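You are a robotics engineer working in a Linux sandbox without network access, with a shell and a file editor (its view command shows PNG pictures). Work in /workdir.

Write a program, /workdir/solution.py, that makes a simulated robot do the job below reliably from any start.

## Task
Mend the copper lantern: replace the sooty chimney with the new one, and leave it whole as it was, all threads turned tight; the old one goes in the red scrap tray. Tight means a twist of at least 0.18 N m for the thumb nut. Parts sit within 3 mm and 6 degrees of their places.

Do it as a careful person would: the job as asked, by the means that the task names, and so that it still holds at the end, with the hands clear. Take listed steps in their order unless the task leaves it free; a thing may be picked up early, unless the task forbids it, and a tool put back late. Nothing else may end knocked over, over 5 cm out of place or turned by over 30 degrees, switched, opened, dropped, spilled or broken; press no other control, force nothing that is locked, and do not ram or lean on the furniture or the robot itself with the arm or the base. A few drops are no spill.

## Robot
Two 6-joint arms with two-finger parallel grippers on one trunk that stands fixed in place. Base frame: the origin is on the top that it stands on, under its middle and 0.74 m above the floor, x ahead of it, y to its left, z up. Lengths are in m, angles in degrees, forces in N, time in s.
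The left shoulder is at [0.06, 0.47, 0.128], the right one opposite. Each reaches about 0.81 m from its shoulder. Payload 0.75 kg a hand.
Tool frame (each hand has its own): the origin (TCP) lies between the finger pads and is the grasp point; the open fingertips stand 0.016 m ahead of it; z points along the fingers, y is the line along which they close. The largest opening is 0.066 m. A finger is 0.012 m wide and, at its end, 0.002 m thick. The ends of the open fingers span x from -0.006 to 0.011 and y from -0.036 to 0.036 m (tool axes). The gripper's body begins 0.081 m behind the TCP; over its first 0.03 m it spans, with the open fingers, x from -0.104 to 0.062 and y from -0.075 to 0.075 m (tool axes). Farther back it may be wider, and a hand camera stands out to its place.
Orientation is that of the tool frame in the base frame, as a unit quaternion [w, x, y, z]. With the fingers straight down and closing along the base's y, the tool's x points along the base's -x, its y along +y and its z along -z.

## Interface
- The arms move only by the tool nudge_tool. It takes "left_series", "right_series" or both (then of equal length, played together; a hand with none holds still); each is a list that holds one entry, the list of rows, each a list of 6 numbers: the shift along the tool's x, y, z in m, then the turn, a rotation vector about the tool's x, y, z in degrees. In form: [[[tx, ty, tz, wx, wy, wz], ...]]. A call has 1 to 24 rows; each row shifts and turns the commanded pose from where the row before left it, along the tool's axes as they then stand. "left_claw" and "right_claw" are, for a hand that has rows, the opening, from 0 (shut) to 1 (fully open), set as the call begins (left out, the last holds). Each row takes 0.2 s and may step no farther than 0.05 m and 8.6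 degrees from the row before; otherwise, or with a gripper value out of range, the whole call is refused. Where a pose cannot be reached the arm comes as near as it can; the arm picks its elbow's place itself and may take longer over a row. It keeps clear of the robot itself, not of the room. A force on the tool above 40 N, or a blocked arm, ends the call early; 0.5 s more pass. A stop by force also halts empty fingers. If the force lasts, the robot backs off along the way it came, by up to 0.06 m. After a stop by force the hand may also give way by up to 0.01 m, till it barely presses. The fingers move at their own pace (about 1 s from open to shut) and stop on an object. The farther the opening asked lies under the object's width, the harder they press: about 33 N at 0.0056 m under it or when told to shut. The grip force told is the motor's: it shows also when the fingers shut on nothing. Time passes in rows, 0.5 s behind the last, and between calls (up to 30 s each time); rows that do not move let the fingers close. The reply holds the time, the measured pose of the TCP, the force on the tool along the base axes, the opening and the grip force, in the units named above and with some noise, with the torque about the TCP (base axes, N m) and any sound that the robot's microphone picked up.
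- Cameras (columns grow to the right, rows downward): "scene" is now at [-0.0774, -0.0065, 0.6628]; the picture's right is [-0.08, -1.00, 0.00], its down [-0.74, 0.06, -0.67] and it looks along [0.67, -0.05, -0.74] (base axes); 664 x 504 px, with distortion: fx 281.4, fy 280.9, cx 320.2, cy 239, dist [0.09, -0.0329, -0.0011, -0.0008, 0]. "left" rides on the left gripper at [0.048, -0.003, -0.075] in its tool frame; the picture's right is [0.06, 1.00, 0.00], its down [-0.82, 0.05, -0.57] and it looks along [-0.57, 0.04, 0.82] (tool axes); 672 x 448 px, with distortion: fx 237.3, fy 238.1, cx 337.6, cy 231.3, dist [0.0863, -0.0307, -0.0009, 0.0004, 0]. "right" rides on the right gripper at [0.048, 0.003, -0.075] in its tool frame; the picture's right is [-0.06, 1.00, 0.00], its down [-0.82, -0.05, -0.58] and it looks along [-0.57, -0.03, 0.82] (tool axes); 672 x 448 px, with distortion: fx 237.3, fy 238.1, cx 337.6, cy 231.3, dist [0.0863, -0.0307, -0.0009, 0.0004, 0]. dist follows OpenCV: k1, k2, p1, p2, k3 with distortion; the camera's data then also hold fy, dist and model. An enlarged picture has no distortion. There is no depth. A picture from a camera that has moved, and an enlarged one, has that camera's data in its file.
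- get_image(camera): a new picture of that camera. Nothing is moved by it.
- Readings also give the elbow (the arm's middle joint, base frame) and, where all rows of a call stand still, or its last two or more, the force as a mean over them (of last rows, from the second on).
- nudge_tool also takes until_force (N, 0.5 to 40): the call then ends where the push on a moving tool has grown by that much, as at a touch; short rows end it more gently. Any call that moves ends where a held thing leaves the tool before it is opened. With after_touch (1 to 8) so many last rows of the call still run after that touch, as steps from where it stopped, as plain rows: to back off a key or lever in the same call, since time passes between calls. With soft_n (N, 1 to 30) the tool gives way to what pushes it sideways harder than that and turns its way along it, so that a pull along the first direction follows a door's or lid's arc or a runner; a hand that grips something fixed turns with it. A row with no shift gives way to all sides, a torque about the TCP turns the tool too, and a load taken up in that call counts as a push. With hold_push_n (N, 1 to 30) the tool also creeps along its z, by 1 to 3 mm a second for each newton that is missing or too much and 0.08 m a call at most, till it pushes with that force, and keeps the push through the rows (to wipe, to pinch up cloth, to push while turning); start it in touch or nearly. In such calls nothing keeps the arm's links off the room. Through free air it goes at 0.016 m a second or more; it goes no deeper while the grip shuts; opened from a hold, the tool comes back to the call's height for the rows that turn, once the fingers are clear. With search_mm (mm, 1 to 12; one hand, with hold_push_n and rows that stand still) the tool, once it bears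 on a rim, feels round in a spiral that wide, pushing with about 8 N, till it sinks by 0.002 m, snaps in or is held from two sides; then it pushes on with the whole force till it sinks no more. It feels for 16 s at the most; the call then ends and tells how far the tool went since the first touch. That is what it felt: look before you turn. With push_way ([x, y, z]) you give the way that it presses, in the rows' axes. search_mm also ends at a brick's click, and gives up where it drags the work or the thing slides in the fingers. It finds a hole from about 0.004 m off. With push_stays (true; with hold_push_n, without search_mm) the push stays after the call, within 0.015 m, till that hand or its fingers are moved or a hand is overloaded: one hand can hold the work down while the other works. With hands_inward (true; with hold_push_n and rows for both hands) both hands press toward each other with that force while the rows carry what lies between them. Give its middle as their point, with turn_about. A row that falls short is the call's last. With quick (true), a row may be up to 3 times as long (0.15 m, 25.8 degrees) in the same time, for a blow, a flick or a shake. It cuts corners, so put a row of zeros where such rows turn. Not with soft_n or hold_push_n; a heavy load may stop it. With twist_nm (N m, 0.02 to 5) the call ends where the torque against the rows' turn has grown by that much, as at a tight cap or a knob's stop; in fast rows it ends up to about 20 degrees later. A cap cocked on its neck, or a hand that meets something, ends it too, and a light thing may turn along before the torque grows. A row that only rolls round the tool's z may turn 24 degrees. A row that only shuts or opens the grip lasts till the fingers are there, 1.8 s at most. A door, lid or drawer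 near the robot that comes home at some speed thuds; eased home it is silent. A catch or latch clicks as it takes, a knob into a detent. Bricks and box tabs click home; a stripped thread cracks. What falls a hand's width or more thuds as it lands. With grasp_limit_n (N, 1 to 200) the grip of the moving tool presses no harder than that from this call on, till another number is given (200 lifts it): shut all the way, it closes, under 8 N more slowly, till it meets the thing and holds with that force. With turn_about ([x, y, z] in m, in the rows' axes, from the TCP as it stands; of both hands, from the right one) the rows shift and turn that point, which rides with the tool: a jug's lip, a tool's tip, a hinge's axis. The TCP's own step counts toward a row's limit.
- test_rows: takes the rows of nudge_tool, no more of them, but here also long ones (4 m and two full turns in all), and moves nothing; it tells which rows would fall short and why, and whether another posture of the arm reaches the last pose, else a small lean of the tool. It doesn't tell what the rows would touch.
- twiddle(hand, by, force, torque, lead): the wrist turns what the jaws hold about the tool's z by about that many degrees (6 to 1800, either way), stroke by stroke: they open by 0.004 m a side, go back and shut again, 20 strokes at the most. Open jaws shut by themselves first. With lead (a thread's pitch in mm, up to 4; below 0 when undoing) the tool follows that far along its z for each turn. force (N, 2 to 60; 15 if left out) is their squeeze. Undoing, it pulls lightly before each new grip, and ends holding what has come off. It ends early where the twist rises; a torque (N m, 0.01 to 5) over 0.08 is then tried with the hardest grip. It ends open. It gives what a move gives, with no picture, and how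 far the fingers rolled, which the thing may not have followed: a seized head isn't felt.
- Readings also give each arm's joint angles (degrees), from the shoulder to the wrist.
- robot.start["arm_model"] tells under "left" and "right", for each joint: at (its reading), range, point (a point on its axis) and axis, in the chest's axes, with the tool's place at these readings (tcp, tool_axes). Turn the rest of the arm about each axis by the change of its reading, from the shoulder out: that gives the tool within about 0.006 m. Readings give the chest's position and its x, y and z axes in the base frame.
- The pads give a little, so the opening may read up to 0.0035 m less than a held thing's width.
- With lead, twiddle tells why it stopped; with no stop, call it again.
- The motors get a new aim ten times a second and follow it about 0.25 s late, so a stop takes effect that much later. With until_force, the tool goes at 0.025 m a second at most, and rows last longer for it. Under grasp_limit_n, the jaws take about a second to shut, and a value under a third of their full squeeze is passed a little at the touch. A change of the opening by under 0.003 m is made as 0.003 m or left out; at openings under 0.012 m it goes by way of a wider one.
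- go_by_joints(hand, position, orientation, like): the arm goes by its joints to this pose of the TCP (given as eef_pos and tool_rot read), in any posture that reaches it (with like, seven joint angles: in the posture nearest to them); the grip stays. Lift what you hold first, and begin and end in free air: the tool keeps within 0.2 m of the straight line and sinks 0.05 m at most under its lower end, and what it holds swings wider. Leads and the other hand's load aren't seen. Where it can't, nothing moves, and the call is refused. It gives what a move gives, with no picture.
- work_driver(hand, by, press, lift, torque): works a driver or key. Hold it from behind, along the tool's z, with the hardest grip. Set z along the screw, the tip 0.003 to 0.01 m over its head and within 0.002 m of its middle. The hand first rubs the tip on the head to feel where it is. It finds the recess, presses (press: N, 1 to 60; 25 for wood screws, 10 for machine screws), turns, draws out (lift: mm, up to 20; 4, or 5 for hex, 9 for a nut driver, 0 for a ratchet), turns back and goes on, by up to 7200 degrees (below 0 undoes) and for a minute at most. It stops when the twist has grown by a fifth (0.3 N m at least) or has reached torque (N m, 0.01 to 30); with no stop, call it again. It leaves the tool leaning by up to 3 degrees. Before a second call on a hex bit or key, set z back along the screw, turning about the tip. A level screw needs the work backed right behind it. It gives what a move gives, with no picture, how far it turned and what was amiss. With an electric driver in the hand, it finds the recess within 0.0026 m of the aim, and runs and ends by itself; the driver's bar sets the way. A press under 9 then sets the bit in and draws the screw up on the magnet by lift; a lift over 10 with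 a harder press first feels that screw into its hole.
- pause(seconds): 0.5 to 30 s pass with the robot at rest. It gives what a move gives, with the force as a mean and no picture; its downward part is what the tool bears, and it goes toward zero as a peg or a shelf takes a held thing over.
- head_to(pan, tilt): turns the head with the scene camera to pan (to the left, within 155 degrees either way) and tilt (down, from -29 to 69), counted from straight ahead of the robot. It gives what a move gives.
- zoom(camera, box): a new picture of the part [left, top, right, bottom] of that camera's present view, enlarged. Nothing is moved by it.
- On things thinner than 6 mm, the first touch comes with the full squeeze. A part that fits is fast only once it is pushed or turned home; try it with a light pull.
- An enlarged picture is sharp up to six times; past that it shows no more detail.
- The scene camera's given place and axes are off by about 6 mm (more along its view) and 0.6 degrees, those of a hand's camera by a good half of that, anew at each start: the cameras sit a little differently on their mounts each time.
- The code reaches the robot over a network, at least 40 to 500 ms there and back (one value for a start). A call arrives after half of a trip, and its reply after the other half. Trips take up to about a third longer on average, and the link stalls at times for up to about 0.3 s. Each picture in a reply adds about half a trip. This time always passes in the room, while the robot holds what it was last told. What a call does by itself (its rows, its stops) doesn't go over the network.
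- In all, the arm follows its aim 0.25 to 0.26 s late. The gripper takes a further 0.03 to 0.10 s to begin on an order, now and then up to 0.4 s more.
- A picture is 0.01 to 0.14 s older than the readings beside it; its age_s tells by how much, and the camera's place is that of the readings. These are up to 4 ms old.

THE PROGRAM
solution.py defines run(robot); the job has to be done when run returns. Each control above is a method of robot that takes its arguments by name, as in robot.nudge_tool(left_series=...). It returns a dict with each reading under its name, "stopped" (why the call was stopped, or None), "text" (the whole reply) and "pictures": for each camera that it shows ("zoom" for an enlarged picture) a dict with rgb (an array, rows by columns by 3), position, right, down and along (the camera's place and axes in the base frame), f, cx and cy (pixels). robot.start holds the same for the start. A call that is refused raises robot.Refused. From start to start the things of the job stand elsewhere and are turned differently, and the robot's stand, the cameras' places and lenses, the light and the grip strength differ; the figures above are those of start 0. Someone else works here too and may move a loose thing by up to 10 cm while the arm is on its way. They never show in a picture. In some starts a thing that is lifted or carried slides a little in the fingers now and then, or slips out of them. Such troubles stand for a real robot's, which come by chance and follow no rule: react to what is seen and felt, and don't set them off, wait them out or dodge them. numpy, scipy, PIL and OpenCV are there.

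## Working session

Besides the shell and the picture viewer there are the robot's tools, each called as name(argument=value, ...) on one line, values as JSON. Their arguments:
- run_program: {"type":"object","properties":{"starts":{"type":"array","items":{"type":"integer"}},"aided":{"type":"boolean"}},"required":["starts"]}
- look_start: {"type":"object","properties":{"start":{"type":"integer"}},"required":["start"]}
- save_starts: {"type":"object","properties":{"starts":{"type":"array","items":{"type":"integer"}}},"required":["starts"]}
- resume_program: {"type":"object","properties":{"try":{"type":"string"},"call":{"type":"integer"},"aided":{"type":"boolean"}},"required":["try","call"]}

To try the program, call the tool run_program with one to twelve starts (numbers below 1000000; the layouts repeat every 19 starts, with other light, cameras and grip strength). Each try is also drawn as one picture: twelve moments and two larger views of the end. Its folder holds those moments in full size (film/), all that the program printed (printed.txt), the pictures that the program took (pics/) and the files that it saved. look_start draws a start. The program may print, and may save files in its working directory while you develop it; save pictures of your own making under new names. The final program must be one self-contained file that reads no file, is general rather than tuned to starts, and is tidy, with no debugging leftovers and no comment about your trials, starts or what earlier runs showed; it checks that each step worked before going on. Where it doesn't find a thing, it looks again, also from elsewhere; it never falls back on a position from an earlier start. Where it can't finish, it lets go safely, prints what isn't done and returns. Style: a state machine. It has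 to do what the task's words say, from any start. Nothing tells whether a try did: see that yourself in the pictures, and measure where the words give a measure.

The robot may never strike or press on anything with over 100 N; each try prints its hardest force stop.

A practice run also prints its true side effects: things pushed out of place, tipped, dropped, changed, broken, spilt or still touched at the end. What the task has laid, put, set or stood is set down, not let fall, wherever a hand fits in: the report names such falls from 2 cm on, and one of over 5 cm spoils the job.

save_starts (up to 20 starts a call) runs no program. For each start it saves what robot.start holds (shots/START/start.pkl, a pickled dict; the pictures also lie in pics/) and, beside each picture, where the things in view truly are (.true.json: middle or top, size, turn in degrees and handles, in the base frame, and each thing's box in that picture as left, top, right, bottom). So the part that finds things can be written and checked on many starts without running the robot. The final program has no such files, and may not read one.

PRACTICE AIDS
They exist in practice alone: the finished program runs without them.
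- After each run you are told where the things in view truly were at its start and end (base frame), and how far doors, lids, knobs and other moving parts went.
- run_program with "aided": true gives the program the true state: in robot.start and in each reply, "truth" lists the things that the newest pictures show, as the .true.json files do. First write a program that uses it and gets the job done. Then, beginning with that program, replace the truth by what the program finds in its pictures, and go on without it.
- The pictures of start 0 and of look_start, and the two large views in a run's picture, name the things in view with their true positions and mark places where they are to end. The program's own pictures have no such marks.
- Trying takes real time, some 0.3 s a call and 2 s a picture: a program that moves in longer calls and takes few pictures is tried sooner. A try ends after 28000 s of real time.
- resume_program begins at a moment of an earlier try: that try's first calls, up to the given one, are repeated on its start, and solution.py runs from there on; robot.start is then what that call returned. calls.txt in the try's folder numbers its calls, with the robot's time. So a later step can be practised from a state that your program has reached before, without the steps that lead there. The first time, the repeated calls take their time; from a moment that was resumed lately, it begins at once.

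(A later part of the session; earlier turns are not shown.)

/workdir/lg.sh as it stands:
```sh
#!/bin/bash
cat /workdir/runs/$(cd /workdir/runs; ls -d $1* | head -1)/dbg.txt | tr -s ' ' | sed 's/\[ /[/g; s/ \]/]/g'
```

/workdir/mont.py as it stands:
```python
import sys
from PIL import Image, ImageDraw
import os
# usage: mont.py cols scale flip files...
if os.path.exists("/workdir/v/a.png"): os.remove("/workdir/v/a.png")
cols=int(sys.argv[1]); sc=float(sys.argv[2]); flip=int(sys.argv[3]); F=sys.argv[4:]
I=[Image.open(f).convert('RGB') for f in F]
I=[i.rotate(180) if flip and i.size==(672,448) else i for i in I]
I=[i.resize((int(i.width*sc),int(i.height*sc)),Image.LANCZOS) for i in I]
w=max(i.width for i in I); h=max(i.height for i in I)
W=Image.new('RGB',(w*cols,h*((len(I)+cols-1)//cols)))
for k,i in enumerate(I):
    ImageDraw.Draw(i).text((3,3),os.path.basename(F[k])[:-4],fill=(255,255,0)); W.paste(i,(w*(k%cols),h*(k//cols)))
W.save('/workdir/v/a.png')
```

```bash
cd /workdir && ./lg.sh 032_start29 | sed -n '/ #516 /,/ #557 /p' | grep "^ #" | cut -c1-130 | sed -E 's/ [0-9.]+ r insert\// /; s/ Tz.*//'; python mont.py 2 0.8 0 runs/032_start29/o089.jpg runs/032_start29/o090.jpg runs/032_start29/o092.jpg runs/032_start29/o098.jpg
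```

```text
 #516 settle 2 [268.2 -75.1 208.9] lag [-0.4 2.5 -0.6 0.2 0.4 -0.] F [4.2 8.4 1.4]
 #518 settle 2 [268.3 -73.8 205.9] lag [-0.4 1.2 -0.7 0.1 0.1 -0.] F [0. -0.1 0.2]
 #519 settle 2 [267.4 -75.2 207.1] lag [-0.4 2.6 -0.7 0.2 0.1 -0.1] F [3.2 7.9 0.8]
 #520 settle 2 [267.5 -74.4 209.] lag [-0.4 2.5 0.4 0.2 0.1 -0.5] F [-0.8 -2.1 -4.4]
 #521 settle 2 [267.7 -75. 207.1] lag [-0.4 1.2 -0.8 0.2 0.1 -0.6] F [0.4 -0.2 0.2]
 #522 creep 2 [267.9 -74.7 205.4] lag [-0.4 2.6 -0.8 0.1 0.2 -0.7] F [4.6 7.5 0.5]
 #523 creep 2 [267.6 -75.4 204.5] lag [-0.4 2.4 -0.6 0. 0.1 -0.7] F [5.9 8.7 1.7]
 #524 creep 2 [267.5 -75.1 203.1] lag [-0.4 1.1 -0.6 -0. 0.1 -0.2] F [1. -1. 0.3]
 #525 creep 2 [267.5 -75. 202.2] lag [-0.4 1. -0.8 0.1 0.3 0.4] F [0.5 1.7 1.6]
 #526 creep 2 [267.7 -75.2 200.2] lag [-0.4 1. -0.7 0. 0.2 0.] F [0.6 0.4 1.7]
 #527 creep 2 [267.5 -75. 196.7] lag [0.1 1. -0.4 0.1 -0. -0.1] F [0.5 2.2 2.1]
 #528 creep 2 [267.4 -74.9 194.4] lag [-0.5 1. -0.5 0.2 0.1 -0.5] F [1.5 2. 1.9]
 #529 creep 2 [267.3 -74.8 193.5] lag [-0.4 1. -0.7 0.2 0.4 -0.6] F [0.8 1. 2.6]
 #530 creep 2 [267.4 -74.9 193.3] lag [-0.5 1. -0.9 0.2 0.5 -0.6] F [1.8 1.2 6.4]
 #531 creep 2 [267.4 -74.8 193.2] lag [-0.5 0.9 -1.1 0.2 0.7 -0.6] F [1.2 3. 10.]
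 #533 creep 2 [267.9 -73.8 195.7] lag [-0.4 2.5 0.4 0.1 0.2 -0.4] F [0.5 -0.7 -4.9]
 #534 settle 2 [268.9 -71.7 198.5] lag [0.2 0.9 0.6 0.3 0.1 -0.3] F [-4.4 -7.4 -3.7]
 #535 settle 2 [268.9 -71.8 197.9] lag [0.3 1. 0.7 0.3 0.2 -0.5] F [-5.9 -10.2 -4.3]
 #536 settle 2 [269. -71.6 197.7] lag [0.3 1.1 0.6 0.3 0.5 -0.6] F [-8. -11.6 -5.6]
 #537 settle 2 [269.3 -71.3 199.6] lag [0.3 2.6 0.3 0.4 0.8 -0.4] F [-4. -5. -5.8]
 #539 settle 2 [268.9 -71.8 197.9] lag [0.4 1. 0.5 0.3 0.6 -0.2] F [-8.6 -12.8 -1.3]
 #540 settle 2 [269.2 -71.6 197.3] lag [0.5 0.8 0.6 0.4 0.4 -0.2] F [-8.4 -12.8 -2.3]
 #541 settle 2 [269.6 -71.1 197.3] lag [0.5 1.2 0.1 0.5 0.9 -0.2] F [-8. -12.1 -3.]
 #542 settle 2 [269.6 -71.4 197.2] lag [0.5 2.7 -0.7 0.5 0.9 -0.2] F [1.8 5.8 1.2]
 #543 settle 2 [269.6 -71.4 197.2] lag [0.5 2.7 -0.8 0.6 1. -0.2] F [1. 4.6 1.6]
 #544 creep 2 [269.4 -71.7 197.2] lag [0.5 2.4 -0.6 0.8 0.8 -0.2] F [0.6 5.6 2.6]
 #545 creep 2 [269.3 -72.2 194.6] lag [0.6 0.8 -0.2 0.6 0.6 -0.1] F [-3.6 -3.2 2.2]
 #546 creep 2 [269.8 -72.4 192.3] lag [0.5 1. 0.4 0.6 0.9 -0.1] F [-9.3 -11.6 -2.7]
 #547 creep 2 [269.6 -71.6 191.5] lag [0.6 1. -0.7 0.7 1.2 -0.3] F [-3.6 -2.7 4.7]
 #548 creep 2 [269.8 -71.4 190.4] lag [0.6 1.1 -0.9 0.7 1.3 -0.5] F [-4.8 -4.5 4.5]
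 #549 creep 2 [269.9 -71.4 190.7] lag [0.5 2.5 -0.8 0.8 1.2 -0.5] F [0.1 3.5 1.1]
 #550 creep 2 [269.8 -71.4 190.3] lag [0.6 0.8 -1. 0.7 1.4 -0.5] F [-4.8 -4.3 6.4]
 #552 creep 2 [272.4 -68.9 194.] lag [0.6 2.6 0.3 0.6 0.6 -0.5] F [-1.3 0.2 -2.7]
 #553 870.9 r settle/glide 3 [271.7 -69.4 198.] lag [-0.2 2.7 -0.5 0.6 1.1 -0.3] F [2.4 4.4 2.]
 #554 settle 2 [272.1 -69. 199.5] lag [0.8 2.5 -0.4 0.5 0.9 -0.2] F [-0.6 5.1 1.]
 #555 settle 2 [272.1 -69.6 196.6] lag [0.8 1.1 -0.5 0.5 1.2 -0.4] F [-6.5 -7.8 -0.3]
 #556 settle 2 [272.6 -69. 197.5] lag [0.8 2.6 0.4 0.8 1. -0.4] F [-4.7 -4.7 -5.3]
 #558 876.7 r settle/glide 3 [277.5 -67.8 198.9] lag [1. 0.9 0.4 0.3 0.7 -0.5] F [-7.8 -11.5 -2.3]
 #559 settle 2 [277.3 -67.8 198.7] lag [1. 0.8 -0.5 0.7 0.5 -0.5] F [-5.6 -2.2 1.9]
 #560 settle 2 [276.7 -68.6 197.2] lag [1. 0.8 -0.4 1. 0.5 -0.5] F [-3.9 -1.1 3.1]
 #561 settle 2 [276.4 -68.9 196.1] lag [1.1 1. 0.4 1.2 0.7 -0.5] F [-9.3 -7.8 -3.2]
 #562 settle 2 [277.2 -68.6 196.9] lag [1.2 2.6 0.4 1.2 0.9 -0.1] F [-4.7 -0.6 -5.3]
 #563 creep 2 [278. -67.9 197.5] lag [1.2 2.5 -0.5 1.2 0.7 0.] F [-0.4 6.7 1.5]
 #564 creep 2 [278.1 -68.8 195.9] lag [1.2 0.8 -0.4 1.2 0.5 -0.2] F [-4.7 0.2 3.8]
 #565 creep 2 [277.7 -68.9 195.5] lag [1.2 0.7 -0.4 1.2 0.6 -0.6] F [-4.6 0.6 5.5]
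 #566 creep 2 [277.5 -68.5 195.2] lag [1.3 0.7 -0.5 1.2 0.7 -0.6] F [-5.5 2.1 7.5]
 #567 creep 2 [277.5 -68.2 194.1] lag [1.3 0.8 -0.4 1.2 0.5 -0.5] F [-4.7 -2. 4.7]
 #568 creep 2 [277.2 -68.6 193.7] lag [1.3 0.7 -0.5 1.2 0.7 -0.5] F [-4.4 2.4 10.3]
 #569 creep 2 [277.1 -68.6 193.6] lag [1.3 0.7 -0.6 1.2 0.8 -0.5] F [-4.4 1.5 9.3]
 #571 creep 2 [275.9 -67.3 196.6] lag [1.4 2.6 0.3 1.1 0.7 -0.4] F [-5.9 -1.6 -5.9]
 #572 settle 2 [277.3 -65.5 198.5] lag [1.4 0.6 0.8 0.6 0.5 -0.4] F [-9.4 -10.8 -2.9]
 #573 settle 2 [278.7 -64.5 198.3] lag [1.3 0.9 0.4 0.6 0.8 -0.1] F [-10.8 -12.1 -3.4]
 #574 settle 2 [278. -63.5 198.] lag [0.1 1.1 0.3 0.5 0.7 -0.1] F [-4. -6.7 -0.5]
 #575 settle 2 [278.9 -64.8 199.4] lag [1.1 2.6 -0.4 0.7 0.7 -0.1] F [-1.1 5.3 -1.6]
 #577 settle 2 [282.1 -62.7 200.9] lag [0.2 2.3 -0.6 0.9 1.2 0.1] F [0.4 4.6 2.5]
 #578 settle 2 [283.8 -61.4 197.9] lag [1.1 1. -0.8 0.6 1.2 -0.1] F [-5. -2.6 4.4]
 #579 settle 2 [283.7 -61.6 196.1] lag [0.2 2.5 -0.7 0.9 1.1 -0.3] F [-2. 0.6 -0.1]
 #580 creep 2 [282.9 -61.7 196.3] lag [0.3 2.2 -0.7 0.4 1.1 -0.] F [-1. 0.5 -0.2]
 #581 creep 2 [283.1 -61.6 195.7] lag [1.2 0.8 -0.9 0.6 1.2 -0.] F [-4.4 -2.7 4.9]
 #582 creep 2 [283.1 -61.7 195.] lag [1.2 0.9 -0.9 0.6 1.3 -0.] F [-4. -1.8 6.7]
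 #583 creep 2 [283.1 -61.8 194.7] lag [1.2 0.7 -0.8 0.6 1.2 -0.] F [-3.6 1.1 11.2]
 #584 creep 2 [283.2 -61.8 194.7] lag [1.2 0.7 -0.8 0.6 1.2 -0.] F [-3.4 1.1 10.3]
 #586 creep 2 [285.1 -60.2 195.1] lag [1. 2.5 0.5 0.8 0.6 -0.1] F [-5.5 -3.3 -5.8]
 #587 creep 2 [285.2 -60.3 195.9] lag [0.1 2.4 0.8 0.8 0.2 -0.4] F [-2.8 -0.7 -3.9]
 #588 creep 2 [284.5 -60.4 197.] lag [0.2 2.4 0.9 0.5 0.2 -0.3] F [-2.7 -2.7 -6.1]
 #589 912.6 r settle/glide 4 [282.7 -60.9 200.5] lag [0.3 2.2 -0.7 0.9 1.4 -0.3] F [-0.8 3.5 4.1]
 #590 settle 2 [285.2 -60.1 199.] lag [1.3 0.7 0.3 0.8 1.1 -0.4] F [-9.9 -9.2 -1.4]
 #592 settle 2 [288. -57.9 197.7] lag [0.3 2.4 -1.1 0.9 1.5 -0.4] F [-0.4 3.5 3.8]
 #593 settle 2 [287.3 -58.3 197.7] lag [0.3 2.3 -0.9 1. 1.4 -0.5] F [-0.4 2.9 3.8]
 #594 settle 2 [287.3 -58.3 197.7] lag [0.3 2.2 -1. 1. 1.5 -0.3] F [-0.8 2.7 2.4]
 #595 settle 2 [287.4 -58.2 197.5] lag [1.4 2.2 -0.9 1. 1.5 -0.1] F [-1.7 4.9 3.9]
 #596 creep 2 [288.2 -58.4 194.6] lag [1.3 0.8 -0.7 0.9 1.1 -0.4] F [-6.8 -5.9 4.9]
 #597 creep 2 [288.5 -58. 192.9] lag [1.2 0.8 -0.8 0.6 1.1 -0.5] F [-5.1 -1.3 8.]
 #598 creep 2 [288.3 -58. 192.5] lag [0.2 0.8 -1.1 0.9 1.3 -0.5] F [-3.9 -3.9 7.1]
 #599 creep 2 [286.8 -57.6 192.] lag [0.4 0.7 -1.2 0.9 1.5 -0.5] F [-3.9 -2.3 11.1]
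 #601 creep 2 [286.6 -56.5 191.9] lag [0.4 2.4 0.7 0.6 0.5 -0.3] F [-3.9 -3.7 -6.8]
 #602 creep 2 [286.8 -56.4 195.2] lag [0.4 2.5 0.4 0.3 0.9 0.2] F [-3.8 -4.4 -4.4]
 #603 928.7 r settle/glide 4 [285.6 -56.3 200.] lag [0.2 2.2 -0.6 1.1 1.3 -0.2] F [-1. 3.2 2.4]
 #604 settle 2 [287.1 -54.2 198.3] lag [0.2 0.7 0.6 1. 0.8 0.1] F [-7.8 -9.4 -0.5]
 #605 settle 2 [286.9 -55.7 198.] lag [0.3 2.2 -0.3 0.7 0.8 -0.3] F [0. 4.1 2.8]
 #606 settle 2 [285.9 -54.8 198.2] lag [0.3 0.6 0.8 0.6 0.6 -0.4] F [-6.4 -9.5 -2.7]
 #608 settle 2 [290.5 -53.2 196.9] lag [1. 0.6 0.9 0.6 0.3 -0.2] F [-9.1 -9.5 -2.1]
 #609 settle 2 [290. -53.6 197.1] lag [-0.1 0.6 0.9 0.7 0.3 -0.6] F [-7. -10.2 -2.3]
 #610 settle 2 [288.7 -53.3 196.5] lag [-0. 0.7 1.1 0.8 0.2 -0.5] F [-5.6 -9.5 -3.5]
 #611 settle 2 [288.7 -53.6 196.4] lag [-0.1 0.7 1.1 0.7 0.2 -0.4] F [-6.3 -8.8 -5.7]
 #612 settle 2 [287.7 -52.5 197.6] lag [0.1 2.3 0.9 0.6 0.5 -0.] F [-3.6 -2.3 -4.3]
 #613 creep 2 [289.9 -53.6 198.5] lag [0.8 2.2 -0.5 0.8 0.9 -0.2] F [-0.7 4.4 2.6]
 #614 creep 2 [286.3 -52.7 195.2] lag [0.3 0.6 -0.3 0.8 1. -0.3] F [-7.1 -8.4 3.3]
 #615 creep 2 [288.8 -52.7 195.1] lag [1.1 0.6 -0.5 0.7 1. -0.1] F [-5.7 -3.4 4.9]
 #616 creep 2 [290.2 -52.2 194.6] lag [1. 0.6 -0.5 0.5 0.7 -0.2] F [-3.6 -2.5 7.7]
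 #617 creep 2 [287.6 -51.6 193.2] lag [0.4 0.6 -0.5 0.6 0.7 0.1] F [-3.3 -2.4 8.1]
 #618 creep 2 [287.9 -51.7 193.1] lag [1.2 0.6 -0.8 0.7 1. -0.1] F [-4.1 -1.7 10.4]
 #620 creep 2 [290.1 -53.4 195.7] lag [0.8 2.4 0.9 0.9 0.6 -0.1] F [-3.7 -2.2 -4.3]
 #621 settle 2 [291.6 -51.5 199.2] lag [0.1 0.9 0.6 0.5 0.5 -0.1] F [-7.8 -11.2 -2.7]
 #622 settle 2 [291. -50.7 199.3] lag [-0. 1.1 0.2 0.5 0.5 -0.] F [-6.2 -8.8 -1.5]
 #623 settle 2 [288.5 -53.3 197.4] lag [0. 2.5 -0.4 0.5 0.7 -0.] F [0.2 4.2 0.8]
 #624 settle 2 [288.4 -52. 199.3] lag [0.1 2.4 0.5 0.5 1. -0.1] F [-3.9 -3.6 -3.8]
 #626 settle 2 [292.3 -50.3 198.1] lag [1.1 0.7 0.6 0.6 0.7 0.1] F [-9.3 -11. 0.]
 #627 settle 2 [293.7 -50.8 197.7] lag [1. 0.8 0.4 0.8 0.7 0.] F [-7.5 -9.4 0.4]
 #628 settle 2 [295.3 -51.9 197.7] lag [1. 0.8 -0.5 0.6 0.6 -0.] F [-4.5 -2.1 3.9]
 #629 settle 2 [291.9 -51.4 195.7] lag [0.4 0.7 -0.1 0.5 0.6 -0.1] F [-2.7 -3.3 4.1]
 #630 settle 2 [293.1 -52.6 194.9] lag [1.1 0.8 0.8 0.5 0.8 0.2] F [-8. -9.1 -1.1]
 #631 creep 2 [294.7 -51.4 194.6] lag [1. 0.7 -0.2 0.7 0.8 0.1] F [-4.4 -4. 3.3]
 #632 creep 2 [294.1 -51.9 192.6] lag [0.3 0.7 -0.1 0.7 0.8 0.] F [-2.8 -2.3 4.4]
 #633 creep 2 [293.5 -51.1 191.6] lag [0.4 0.7 -0.3 0.7 1.1 -0.2] F [-3.8 -4. 2.8]
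 #634 creep 2 [293.8 -50.9 191.3] lag [1.2 0.7 -0.5 0.6 1.2 -0.2] F [-6.1 -5.4 4.4]
 #635 creep 2 [294.1 -50.9 191.] lag [1.1 0.7 -0.6 0.6 1.3 -0.2] F [-6.6 -4.8 8.6]
 #636 creep 2 [294.6 -51. 191.] lag [1.1 0.5 -0.7 0.7 1.3 -0.2] F [-4.5 -4.6 9.1]
 #638 creep 2 [297.2 -49.3 195.1] lag [0.7 2.3 0.4 0.7 0.4 -0.2] F [-2.7 -0.8 -3.8]
 #639 settle 2 [296.6 -49.6 199.7] lag [-0.3 2.6 -0.6 1.1 0.9 -0.6] F [1.4 4.9 0.6]
 #640 settle 2 [293.6 -49.8 199.5] lag [-0. 2.5 -0.3 0.7 0.7 -0.3] F [2.4 5. 0.5]
 #642 settle 2 [294.7 -48.5 199.6] lag [0. 2.2 -0.4 0.9 0.9 0.1] F [-0.2 4.7 1.9]
 #643 settle 2 [293.1 -47.5 197.5] lag [0.3 0.5 -0. 0.8 0.6 0.] F [-3.8 -3.2 4.2]
 #644 settle 2 [293.6 -47.2 196.4] lag [1. 0.7 0.5 0.6 0.7 -0.7] F [-9. -10. -0.8]
 #645 settle 2 [296.7 -48.8 197.4] lag [0.8 2.4 0.3 0.9 1. -0.3] F [-4. -1.8 -2.7]
 #646 settle 2 [297.3 -48.3 198.2] lag [0. 2.3 -0.2 0.7 0.6 -0.2] F [0.9 4.2 0.8]
 #647 creep 2 [294.1 -47.3 197.3] lag [0.3 0.6 -0.3 0.5 0.8 -0.2] F [-4.1 -3.7 4.4]
 #648 creep 2 [294.1 -47.2 196.1] lag [1. 0.7 -0.4 0.5 0.9 -0.1] F [-4.5 -4.1 4.4]
 #649 creep 2 [293.8 -47.2 194.9] lag [1.2 0.7 -0.4 0.6 1. -0.1] F [-4.8 -3.2 5.1]
 #650 creep 2 [296. -48.2 193.1] lag [1. 0.7 -0.4 0.6 0.9 -0.1] F [-4.4 -2.4 4.4]
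 #651 creep 2 [295.3 -47.9 190.7] lag [0.3 0.8 -0.6 0.6 1.1 -0.4] F [-3. -2.2 6.6]
 #652 creep 2 [294.7 -47. 190.1] lag [0.4 0.8 -0.9 0.8 1.3 -0.4] F [-3.7 -1.9 9.5]
 #654 creep 2 [293.4 -48.2 190.3] lag [0.4 2.4 0.6 0.7 0.7 -0.1] F [-3.3 -1.9 -4.2]
 #655 creep 2 [293.6 -48.2 190.9] lag [0.4 2.4 0.8 0.4 0.4 -0.1] F [-3.5 -3.8 -5.7]
 #656 creep 2 [293.5 -48.5 192.3] lag [0.4 2.4 0.9 0.4 0.5 -0.] F [-3.2 -4.3 -6.6]
 #657 creep 2 [293.3 -48.7 193.4] lag [0.4 2.4 0.9 0.4 0.6 0.] F [-3.6 -3.6 -7.7]
 #658 992.9 r settle/glide 4 [293.3 -47.8 199.4] lag [0.2 2. -0. 0.9 0.7 -0.8] F [-0.1 2.7 3.]
 #659 settle 2 [293.1 -47.2 196.] lag [0.3 0.5 1.1 0.8 0.4 -0.3] F [-8.4 -11.1 -1.]
 #660 settle 2 [295.9 -48. 196.7] lag [0.8 2.3 1.1 0.7 0.4 -0.2] F [-3.5 -3.4 -6.]
 #661 settle 2 [295.5 -47.6 199.3] lag [0. 2.3 1. 0.7 0.5 -0.1] F [-2.9 -3.2 -5.8]
 #663 settle 2 [298. -44.7 197.7] lag [0.9 0.7 0.8 0.8 0.4 -0.2] F [-8.8 -9.7 -2.1]
 #664 settle 2 [299.6 -45.1 197.8] lag [0.8 0.8 0.8 0.8 0.1 -0.2] F [-6.9 -8.6 -2.2]
 #665 settle 2 [298.9 -47.3 197.1] lag [0. 2.4 -0.2 0.6 0.5 -0.3] F [1.2 3.7 -1.1]
 #666 settle 2 [298. -46. 197.4] lag [-0. 2.4 -0.1 0.8 0.7 -0.5] F [-0.7 2.4 -0.7]
 #667 creep 2 [296.5 -44.6 195.5] lag [0.2 0.8 -0.2 0.8 0.7 -0.4] F [-4.7 -5. 3.3]
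 #668 creep 2 [297.7 -46.1 195.3] lag [0.8 2.2 -0.1 0.8 0.6 -0.5] F [-1. 3.6 2.]
 #669 creep 2 [298. -46.1 193.2] lag [0.8 0.7 -0.1 0.8 0.7 -0.5] F [-6.6 -5.9 3.1]
 #670 creep 2 [298. -46.3 192.4] lag [0.8 0.5 -0.1 0.8 0.7 -0.6] F [-3.9 -3.8 5.6]
 #671 creep 2 [298.4 -45.7 190.5] lag [0.8 0.7 -0.2 0.8 0.7 -0.6] F [-4.8 -1.7 8.1]
 #672 creep 2 [298.6 -45.1 190.6] lag [0.8 0.6 -0.6 0.8 0.8 -0.7] F [-5.3 -1.2 10.]
 #674 creep 2 [299.5 -43.7 194.1] lag [0.7 2.6 0.3 0.8 0.8 -0.2] F [-5.9 -4.2 -6.]
 #675 1012.5 r settle/glide 3 [295.9 -45.8 200.1] lag [-0. 2.4 -0.5 1.1 1.1 -0.5] F [0.9 3.1 0.3]
 #676 settle 2 [293.7 -44.7 198.5] lag [0.3 0.5 -0.1 0.8 0.7 -0.2] F [-4.7 -3.7 4.7]
 #677 settle 2 [294.3 -44.2 195.8] lag [0.9 0.8 0.6 0.9 0.7 -0.6] F [-8.6 -11. -1.1]
 #678 settle 2 [297.1 -46.1 198.2] lag [0.5 2.5 0.6 1.1 0.6 -0.7] F [-3.1 -1.3 -4.]
 #680 settle 2 [298.3 -45.5 200.9] lag [-0. 2.2 -0.4 1.1 0.7 -0.5] F [-0.7 2.4 2.1]
 #681 settle 2 [296.2 -44.1 195.9] lag [0.2 0.9 -0.5 1.1 0.8 -0.7] F [-4.8 -5.4 3.5]
 #682 settle 2 [296.7 -45.5 195.4] lag [0.7 2.4 -0.3 0.8 0.7 -0.7] F [-0.1 4.1 -1.3]
 #683 settle 2 [297.7 -45.1 197.6] lag [0.7 2.3 0.6 0.9 0.4 -0.8] F [-2.5 -2.6 -3.1]
 #684 settle 2 [297.5 -46. 197.1] lag [0.6 0.8 0.5 0.9 0.7 -0.7] F [-6.5 -10.7 -0.8]
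 #685 creep 2 [297.2 -45.2 195.8] lag [0.2 0.8 -0.3 1. 0.5 -0.5] F [-3.6 -1.5 7.]
 #686 creep 2 [297.6 -44.7 195.6] lag [0.2 0.8 -0.4 0.7 0.3 0.] F [-4.6 -4.1 4.1]
 #687 creep 2 [297.6 -44.7 195.5] lag [0.2 0.8 -0.5 0.8 0.5 -0.2] F [-4.2 -3.8 6.4]
 #688 creep 2 [298.1 -44.6 195.5] lag [0.7 0.7 -0.5 0.7 0.4 -0.3] F [-3.2 -1.6 7.9]
 #689 creep 2 [298.2 -44.6 195.4] lag [0.7 0.7 -0.7 0.6 0.4 -0.8] F [-3.7 -2.9 8.4]
 #690 creep 2 [298.2 -44.7 195.3] lag [0.7 0.7 -0.7 0.6 0.6 -0.8] F [-5.2 -3. 7.4]
 #691 creep 2 [298.2 -44.7 195.2] lag [0.7 0.7 -0.5 0.7 0.4 -0.8] F [-4.9 -4.2 6.8]
 #692 creep 2 [298.2 -44.8 195.2] lag [0.7 0.7 -0.7 0.7 0.6 -0.8] F [-4.2 -3.7 7.6]
 #694 creep 2 [297.2 -47.4 196.] lag [0.5 2.3 1. 1. 0.1 -0.4] F [-3.2 -1.5 -5.8]
 #695 creep 2 [296.6 -47.8 197.9] lag [0.1 2.4 0.8 1.1 0.5 -0.6] F [-4.2 -2.2 -5.7]
 #696 settle 2 [295.9 -48.4 200.1] lag [-0. 2. -0.2 1.2 0.5 -0.6] F [-0.9 2.8 1.8]
 #697 settle 2 [295.8 -47.4 199.2] lag [-0. 0.7 -0.4 1.4 0.6 -1.] F [-2.5 -2.9 4.3]
 #699 settle 2 [297.6 -44.5 195.6] lag [0. 0.6 0.9 1.2 0.5 -0.9] F [-7.4 -10.5 0.]
 #700 settle 2 [297.8 -42.4 196.9] lag [0. 0.7 0.7 1.3 0.4 -1.1] F [-7. -11.1 -1.4]
 #701 settle 2 [298.3 -43.3 196.7] lag [0.1 2.2 -0.4 1.2 0.5 -0.7] F [-0.8 2. -2.]
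 #702 creep 2 [297.8 -44.6 196.1] lag [0.1 1.9 -0.1 0.9 0.6 -0.1] F [-2. 1.6 -0.7]
 #703 creep 2 [297.7 -42.8 196.5] lag [0.7 0.5 0.8 1. 0.2 -0.5] F [-6.8 -7.1 1.6]
 #704 creep 2 [297.7 -44. 191.9] lag [0.7 0.7 0. 0.7 0.2 -0.2] F [-5.2 -2.6 4.4]
 #705 creep 2 [297.5 -43.9 191.] lag [0.7 0.5 -0.1 0.8 0.7 -0.] F [-6.2 -4.2 6.3]
 #706 creep 2 [297.7 -42.9 191.4] lag [0.7 0.5 -0.3 0.8 0.6 -0.1] F [-4.8 -3.6 7.]
 #707 creep 2 [297.7 -42.8 191.2] lag [0.8 0.4 -0.4 0.8 0.7 -0.1] F [-5. -4.6 7.6]
 #709 creep 2 [297.3 -46.1 192.] lag [0.6 2.2 1.2 0.9 0. -0.4] F [-4.4 -2.6 -5.6]
 #710 creep 2 [297.2 -46.3 195.3] lag [-0.1 2.1 1.1 0.9 0.2 -0.4] F [-2.7 -1.3 -4.2]
 #711 1053.6 r settle/glide 3 [293.8 -44.4 199.5] lag [-0.2 1.8 0.2 1.3 0.1 -0.9] F [-0.6 2.7 1.6]
 #713 settle 2 [293.7 -40. 196.] lag [-0.1 0.5 1.2 0.9 0.1 -0.3] F [-6.4 -11.5 -1.7]
 #714 settle 2 [294.3 -39.1 196.2] lag [-0. 0.7 1. 0.8 0.4 -0.2] F [-6. -11.3 -0.7]
 #715 settle 2 [293.9 -40. 196.4] lag [-0. 2. 0.8 0.8 0.5 -0.1] F [-4.7 -5.5 -5.4]
 #716 settle 2 [294. -39.6 196.8] lag [-0.1 2. -0.2 1.2 0.6 -0.4] F [-1. 0.2 0.3]
 #717 creep 2 [293.8 -40. 196.7] lag [-0.1 1.9 -0.1 1. 0.6 -0.6] F [0.2 2.3 1.8]
 #718 creep 2 [294.2 -40. 195.4] lag [-0.1 0.6 -0.2 0.9 0.7 -0.6] F [-3.2 -4.9 4.1]
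 #719 creep 2 [294.1 -40. 194.1] lag [-0.1 0.5 -0.1 0.6 0.6 -0.6] F [-3.6 -3.3 4.8]
 #720 creep 2 [294.8 -38.7 193.5] lag [-0.1 0.5 -0.1 0.6 0.2 -0.8] F [-2.2 -3. 6.4]
 #721 creep 2 [295. -38.6 193.4] lag [-0.2 0.5 -0.2 0.7 0.1 -0.9] F [-3. -4.1 6.3]
 #722 creep 2 [295.2 -38.4 193.] lag [-0.2 0.5 -0.2 0.7 0. -0.8] F [-3.1 -4.1 5.1]
 #723 creep 2 [294.7 -38.6 192.8] lag [-0. 0.5 -0.3 0.2 0.3 -0.3] F [-4.2 -3.9 6.5]
 #724 creep 2 [294.9 -38.5 192.6] lag [0. 0.5 -0.3 0.4 0.3 -0.3] F [-3.4 -1.7 7.3]
 #725 creep 2 [294.9 -38.7 192.5] lag [0.5 0.5 -0.3 0.6 0.3 -0.6] F [-5.5 -5.6 7.4]
 #726 creep 2 [294.9 -38.7 192.5] lag [0.5 0.4 -0.4 0.6 0.3 -0.8] F [-3.9 -2.2 9.]
 #728 creep 2 [294. -39.5 193.7] lag [0.4 2.1 1.1 1.1 0.4 -0.5] F [-3. -3.2 -6.7]
 #729 creep 2 [294. -39.7 194.2] lag [-0.2 2.1 1.3 1. 0.2 -0.3] F [-3.6 -3. -6.2]
 #730 creep 2 [294.2 -39.2 196.3] lag [-0.2 2.1 1.3 0.9 0.1 -0.2] F [-3.2 -3.6 -6.8]
 #731 settle 2 [295.3 -39.3 197.2] lag [0.4 2.2 -0.3 1. 1. -0.2] F [-1.8 2.9 -1.2]
 #732 settle 2 [295.7 -40.3 196.8] lag [0.2 2.1 -0.2 1. 0.9 -0.4] F [-1.2 3.3 0.7]
 #733 settle 2 [295.7 -39.9 197.1] lag [-0.4 2.2 0.9 0.8 0.9 -0.2] F [-1.5 -5.3 -5.]
 #734 settle 2 [295.9 -39.5 198.] lag [-0.5 2.1 0.9 0.8 0.7 -0.6] F [-0.9 -2.3 -4.4]
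 #736 settle 2 [297.7 -40.5 195.7] lag [0.2 0.6 -0. 0.6 0.4 -0.4] F [-3.5 -5.4 2.9]
 #737 settle 2 [297.6 -41. 195.9] lag [0.2 2.3 0.7 0.6 0.6 -0.4] F [-3.8 -4.9 -6.3]
 #738 creep 2 [297.8 -40.8 196.4] lag [0.2 2.1 -0.2 0.5 0.5 -0.3] F [-0.4 1.8 -0.6]
 #739 creep 2 [298.1 -40.6 195.4] lag [0.1 0.6 -0.3 0.7 0.5 -0.3] F [-5.5 -5.8 5.]
 #740 creep 2 [298.1 -40.2 195.3] lag [-0.6 0.5 -0.3 0.8 0.4 -0.4] F [-1.3 -4.4 6.9]
 #741 creep 2 [298.3 -40.3 195.2] lag [-0.5 0.5 -0.4 0.8 0.4 -0.6] F [-2.7 -4.8 6.2]
 #742 creep 2 [298.3 -40.3 195.1] lag [-0.6 0.5 -0.4 0.8 0.6 -0.6] F [-3.5 -6.2 5.7]
 #743 creep 2 [298.3 -40.3 195.1] lag [-0.6 0.5 -0.3 0.6 0.4 -0.6] F [-2.4 -6.2 5.3]
 #744 creep 2 [298.3 -40.3 195.1] lag [-0.5 0.5 -0.4 0.5 0.6 -0.7] F [-2.8 -5.3 5.6]
 #746 creep 2 [295.7 -41.9 194.] lag [-0.6 2.4 1.1 0.9 0.3 -0.5] F [-2.5 -3.5 -6.4]
 #747 creep 2 [295.8 -42.2 195.9] lag [-0.5 2.2 1.3 0.9 0.1 -0.4] F [-1.6 -3.2 -6.3]
 #748 creep 2 [296.2 -41.7 198.3] lag [-0.5 2.3 1. 0.8 0.3 -0.4] F [-1.5 -3.9 -5.5]
 #749 settle 2 [298.1 -40.4 198.6] lag [-0.7 0.5 -0. 1. 0.6 -0.6] F [-2.8 -4.2 4.6]
 #750 settle 2 [298.4 -39.8 196.9] lag [-0.6 0.7 -0.1 0.5 0.8 -0.4] F [-3.3 -6.1 4.2]
 #751 settle 2 [297.5 -40. 196.5] lag [-0.6 2.2 0.2 0.4 0.6 -0.4] F [0.8 1. -2.6]
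 #753 settle 2 [299.5 -37.2 193.8] lag [0.1 0.8 0. 0.8 0.8 -0.1] F [-5.5 -7.5 1.2]
 #754 settle 2 [300.1 -36.6 196.2] lag [0. 2.3 0. 0.7 0.6 -0.] F [-0.5 2.2 -0.8]
 #755 settle 2 [299.9 -37. 196.] lag [-0.7 2.2 0.1 0.4 0.2 -0.] F [1.2 2.5 -0.4]
 #756 settle 2 [299.3 -37.1 195.9] lag [-0.7 0.7 1. 0.4 0.3 -0.3] F [-4.7 -9.1 0.2]
 #757 creep 2 [299.7 -36.8 193.8] lag [-0.7 0.8 0. 0.5 0.7 -0.7] F [-2.8 -6. 2.8]
 #758 creep 2 [300.9 -36. 193.7] lag [-0.1 0.9 -0.2 0.4 0.5 -0.8] F [-3.4 -4. 4.3]
 #759 creep 2 [300.8 -36. 193.7] lag [-0.8 2.3 -0.3 0.8 0.6 -0.7] F [1.5 -0.1 -1.8]
 #760 creep 2 [300.6 -36.1 193.7] lag [-0.8 2.3 -0.4 0.8 0.8 -0.8] F [0.9 0. -0.9]
 #761 creep 2 [300.5 -36.1 193.4] lag [-0.7 0.7 -0.3 0.4 0.8 -0.5] F [-2.3 -7. 4.8]
 #762 creep 2 [300.6 -36. 193.4] lag [-0.7 0.7 -0.5 0.4 0.9 -0.5] F [-2.2 -7.3 5.5]
 #763 creep 2 [300.6 -35.8 193.4] lag [-0.7 0.7 -0.3 0.3 0.8 -0.5] F [-1.6 -7.1 4.2]
 #764 creep 2 [299.8 -34.8 193.7] lag [-0.7 0.7 -0.4 0.7 0.5 -0.9] F [-1.4 -5.8 7.8]
 #768 1120.9 r back_off/glide 9 [298.4 -35.2 249.1] lag [-0.2 1.8 1.2 0.4 0. 0.1] F [-0.6 0.5 -5.1]
 #769 1125.8 r travel/sweep 20 [276.3 -471.5 364.8] lag [0.5 0.7 1.1 -0.2 -0.2 0.2] F [0.8 0.6 -3.9]
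 #778 1135.7 r travel/sweep 3 [277.9 -469.8 361.6] lag [-0.3 -0.2 0.5 -0.1 -0.3 -0.2] F [0.3 -1.2 1.8]
 #787 1145.2 r travel/sweep 3 [280.7 -469.9 361.] lag [0.4 0.3 1. -0.1 0.1 0.1] F [-3.5 1.5 -6.1]
 #796 1154.8 r travel/sweep 3 [275.1 -469.4 365.7] lag [-0.2 0.6 0.3 -0.1 -0.2 0.] F [3.8 -0.9 3.4]
 #805 1164.2 r travel/sweep 3 [278.4 -470. 361.1] lag [0.3 0.2 0.4 -0.1 0.2 0.1] F [-1.5 1.4 -4.2]
 #814 1173.0 r unload/creep 2 [276.5 -470.3 359.8] lag [-0.1 0.8 0.1 0.1 0.1 -0.1] F [3.8 0.2 3.5]
 #815 1174.2 r unload/creep 2 [278.5 -470.2 355.1] lag [-0.3 -0.1 0.3 0.1 -0.2 -0.1] F [1. -0.3 1.4]
 #816 1175.3 r unload/creep 2 [279.7 -470.3 351.4] lag [-0.3 0.1 0.1 0.1 -0. -0.1] F [-0.3 -1.2 1.2]
 #817 1176.5 r unload/creep 2 [276.4 -470.3 349.2] lag [-0.3 1. -0. 0.1 0.2 -0.1] F [4.6 0.1 3.1]
 #818 1177.7 r unload/creep 2 [279.2 -470.2 344.6] lag [-0.3 0.1 -0. 0.1 0.1 -0.1] F [1.8 -0.8 2.]
 #819 1178.8 r unload/creep 2 [276.7 -470. 341.8] lag [-0.3 0.9 0. 0.1 0.1 -0.1] F [4. -1.2 2.5]
 #820 1180.0 r unload/creep 2 [280. -470.9 336.2] lag [0.2 0.1 0.1 0.1 -0.1 0.] F [0.6 0.4 1.]
 #821 1181.2 r unload/creep 2 [278. -471.1 332.8] lag [-0.6 0.9 -0.1 0.2 0.2 0.1] F [3.6 -0.1 3.]
 #822 1182.3 r unload/creep 2 [278.9 -470. 327.8] lag [-0.4 0.7 0.1 0.2 0. 0.1] F [3.5 -0.4 3.3]
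 #823 1183.5 r unload/creep 2 [279.2 -471. 323.3] lag [0. 0.7 0.1 0.2 0. -0.2] F [3.1 1.5 3.6]
 #824 1184.7 r unload/creep 2 [279.7 -470.5 318.1] lag [-0.6 0.7 0.1 0.2 -0.2 -0.1] F [4. 0.1 2.4]
 #825 1185.8 r unload/creep 2 [279. -470.3 314.3] lag [-0.5 0.7 -0.1 0.2 0.2 -0.1] F [2.5 0.3 2.4]
 #826 1187.0 r unload/creep 2 [279.2 -470.3 308.2] lag [-0.5 0.9 0. 0.1 0.2 -0.1] F [4.4 -0.9 2.1]
 #827 1188.1 r unload/creep 2 [279.4 -470.2 303.3] lag [-0.5 0.8 0. 0.2 0. -0.1] F [3.5 0.1 2.9]
 #828 1189.3 r unload/creep 2 [278.7 -470.5 298.1] lag [-0.5 0.6 0.2 0.1 -0.1 -0.1] F [4.1 -0.9 2.5]
 #829 1190.5 r unload/creep 2 [279.2 -469.2 293.3] lag [-0.3 0.5 0.2 0.2 -0.1 -0.1] F [3. -0.8 2.5]
 #830 1191.6 r unload/creep 2 [278.7 -469.9 288.8] lag [0.2 0.6 0. 0.2 0.3 -0.1] F [2.8 1.1 2.7]
 #831 1192.8 r unload/creep 2 [279.8 -469.9 283.7] lag [0.2 0.8 -0. 0.3 0.2 -0.1] F [3.7 1.3 1.9]
 #832 1194.0 r unload/creep 2 [278.9 -470.8 277.9] lag [0.1 0.8 0.2 0.3 0.2 -0.1] F [4.1 0.7 2.1]
 #833 1195.2 r unload/creep 2 [279.6 -470. 272.] lag [0. 0.8 0.2 -0. 0.1 0.4] F [4.2 -0.2 2.4]
 #834 1196.3 r unload/creep 2 [279.2 -469.2 267.4] lag [0.3 0.5 0.4 0. -0.2 0.3] F [4. 1. 1.9]
 #835 1197.5 r unload/creep 2 [279.5 -470.1 262.4] lag [0.2 -0.1 0.3 0.2 -0.1 0.3] F [0.5 1.8 1.7]
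 #836 1198.6 r unload/creep 2 [280.1 -470. 258.3] lag [0.2 0.7 0. 0.3 -0.1 0.2] F [4. 1.4 2.4]
 #837 1199.8 r unload/creep 2 [279.3 -471. 253.3] lag [-0. 0.7 0.1 0.3 -0. -0.1] F [3.5 0.6 1.]
 #838 1201.0 r unload/creep 2 [278.7 -471.9 249.1] lag [-0.2 0.6 0. -0. 0.1 -0.] F [3.8 -1. 2.1]
 #839 1202.1 r unload/creep 2 [279.5 -470.1 243.7] lag [-0.3 0.2 -0. 0.1 0.2 0.1] F [0.1 -0.6 2.3]
 #840 1203.3 r unload/creep 2 [279.5 -470.2 237.7] lag [-0.3 0.8 0.1 0.2 0.1 -0.2] F [4.2 -0.1 1.8]
 #841 1204.5 r unload/creep 2 [278.9 -470.5 232.6] lag [-0. 0.8 0.1 -0.1 0.2 0.2] F [3.8 0. 2.]
 #842 1205.7 r unload/creep 2 [279.5 -470.4 227.5] lag [0.3 0.8 0.1 -0.3 0.1 0.2] F [3.3 0. 0.6]
 #843 1206.8 r unload/creep 2 [279.4 -469.2 223.4] lag [0.3 0.8 -0.1 0. 0.3 0.] F [4.5 1.4 1.4]
 #844 1208.0 r unload/creep 2 [279.3 -470.2 217.9] lag [0.2 0.8 0.1 0.1 0.1 0.] F [2.7 1.2 1.2]
 #845 1209.2 r unload/creep 2 [279.7 -470.2 212.] lag [-0.1 0.1 0.2 0.1 -0.2 0.] F [1.1 -0.3 1.4]
 #846 1210.3 r unload/creep 2 [279.6 -470.2 206.2] lag [-0.2 0.1 0.3 0.2 -0.4 0.] F [0.9 0.2 1.7]
 #847 1211.5 r unload/creep 2 [279.2 -471.1 201.3] lag [-0.1 0.3 0.2 -0.1 -0.1 0.2] F [0.7 -1.3 1.2]
 #848 1212.7 r unload/creep 2 [279. -470.9 196.7] lag [-0. 0.8 0.1 -0.3 0.1 0.2] F [4.4 -0.5 0.3]
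 #849 1213.8 r unload/creep 2 [279.1 -470.1 192.1] lag [0. 0.1 0.2 0.1 0. 0.] F [0.6 1.7 2.2]
 #850 1215.0 r unload/creep 2 [279.2 -470.4 187.1] lag [-0.3 0.1 0.2 0.1 -0. 0.] F [1.1 0.9 1.8]
 #851 1216.2 r unload/creep 2 [279.7 -470.1 181.6] lag [-0.4 0.1 0.3 0.3 -0.3 -0.6] F [0.8 1.1 1.2]
 #852 1217.3 r unload/creep 2 [278.7 -471.1 177.] lag [-0.3 0.1 0.2 -0. 0.1 -0.5] F [0.6 -1.2 1.9]
 #853 1218.5 r unload/creep 2 [280.3 -470.5 172.1] lag [-0.2 0.3 0. -0.3 -0. -0.1] F [0.9 -1.1 1.9]
 #854 1219.7 r unload/creep 2 [278.7 -470.2 166.5] lag [0.2 0.3 0.2 -0.3 -0. -0.] F [0.6 -0.1 0.8]
 #855 1220.9 r unload/creep 2 [278.7 -469.2 162.4] lag [0.2 0.1 0.2 0. 0.1 -0.1] F [0.9 1.2 1.6]
 #856 1222.0 r unload/creep 2 [279.6 -470.7 157.] lag [-0.1 0.3 0.1 0.2 0.1 -0.4] F [0.3 0.6 1.6]
 #857 1223.2 r unload/creep 2 [279.2 -471.5 152.8] lag [-0.4 0.1 0.1 -0.1 0.1 -0.2] F [0.7 -1. 0.4]
 #858 1224.4 r unload/creep 2 [279.4 -469.5 148.3] lag [0. 0. 0.1 -0.2 0.1 0.2] F [0.6 -1.7 1.8]
 #859 1225.5 r unload/creep 2 [278.5 -469.3 142.9] lag [0.4 -0. 0.3 -0.3 0.1 0.3] F [2.1 -0.5 2.1]
 #860 1226.7 r unload/creep 2 [279.4 -469.5 137.7] lag [0.3 0.1 0.2 -0. 0.1 0.4] F [-0.9 1.8 1.3]
 #861 1227.8 r unload/creep 2 [279.1 -470.2 133.1] lag [0.1 -0. 0.2 0.2 0.1 0.2] F [1.1 0.7 2.5]
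 #862 1229.0 r unload/creep 2 [279.2 -471.2 128.3] lag [-0.1 -0.2 0.3 -0.1 -0. 0.2] F [-0.6 0. 1.9]
 #863 1230.2 r unload/creep 2 [280.3 -470.7 122.9] lag [0. 0.2 0.1 -0.3 -0. 0.2] F [1. -1.3 1.3]
 #864 1231.3 r unload/creep 2 [279.6 -469.8 117.9] lag [0.2 0.2 0. -0.1 0.1 0.] F [2.2 1.4 2.1]
 #865 1232.5 r unload/creep 2 [279.4 -471.1 113.1] lag [-0.2 0.2 0.1 0.2 0. -0.5] F [1.4 1.2 2.2]
 #866 1233.7 r unload/creep 2 [279.2 -471.1 107.6] lag [-0.4 0.2 0.2 0.2 -0.2 -0.7] F [1.2 0.2 1.9]
 #867 1234.9 r unload/creep 2 [278.7 -471.8 103.] lag [-0.4 0.2 0.1 -0.1 0.2 -0.1] F [1.2 -1.3 1.7]
 #868 1236.0 r unload/creep 2 [280.1 -470.6 97.2] lag [-0.4 0.4 0.1 -0.3 -0.1 -0.] F [1.4 -0.3 2.]
 #869 1237.2 r unload/creep 2 [279.5 -469.6 92.1] lag [-0.1 0.4 0.1 -0.3 -0.1 0.2] F [0.9 -0.8 1.4]
 #870 1238.4 r unload/creep 2 [278.8 -469.3 87.8] lag [0.3 0.2 0.1 -0.4 0. 0.3] F [1.2 0.5 1.9]
 #871 1239.5 r unload/creep 2 [278.4 -469.5 83.5] lag [0. -0.1 0.3 0.1 0. -0.3] F [1. 1.8 1.2]
 #872 1240.7 r unload/creep 2 [279.5 -470.5 78.1] lag [-0.2 0.3 0.1 0.2 0.1 -0.4] F [0.2 0.8 1.]
 #873 1241.9 r unload/creep 2 [280.6 -471.5 74.2] lag [-0.3 0.2 -0.1 -0.1 0.2 -0.2] F [0.9 -1.6 1.4]
 #874 1243.0 r let_go/relax 2 [280.3 -471.3 73.4] lag [-0.2 0.6 0.7 -0. -0.2 -0.2] F [0.8 0.2 -1.5]
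 #875 1244.2 r release/relax 2 [280.8 -471.3 73.5] lag [-0.2 0.5 0.5 -0. -0.2 -0.2] F [-0.2 -0.1 0.]
 #876 1246.4 r release/glide 7 [280.8 -471.5 124.3] lag [-0.3 0.7 1.1 -0.1 -0.1 0.1] F [-0.1 0.7 -3.8]
 #877 1249.2 r travel/sweep 10 [280.3 -469.6 359.5] lag [-0.1 0.1 1.2 -0.2 -0.3 0.1] F [-3. -0.1 -4.8]
```

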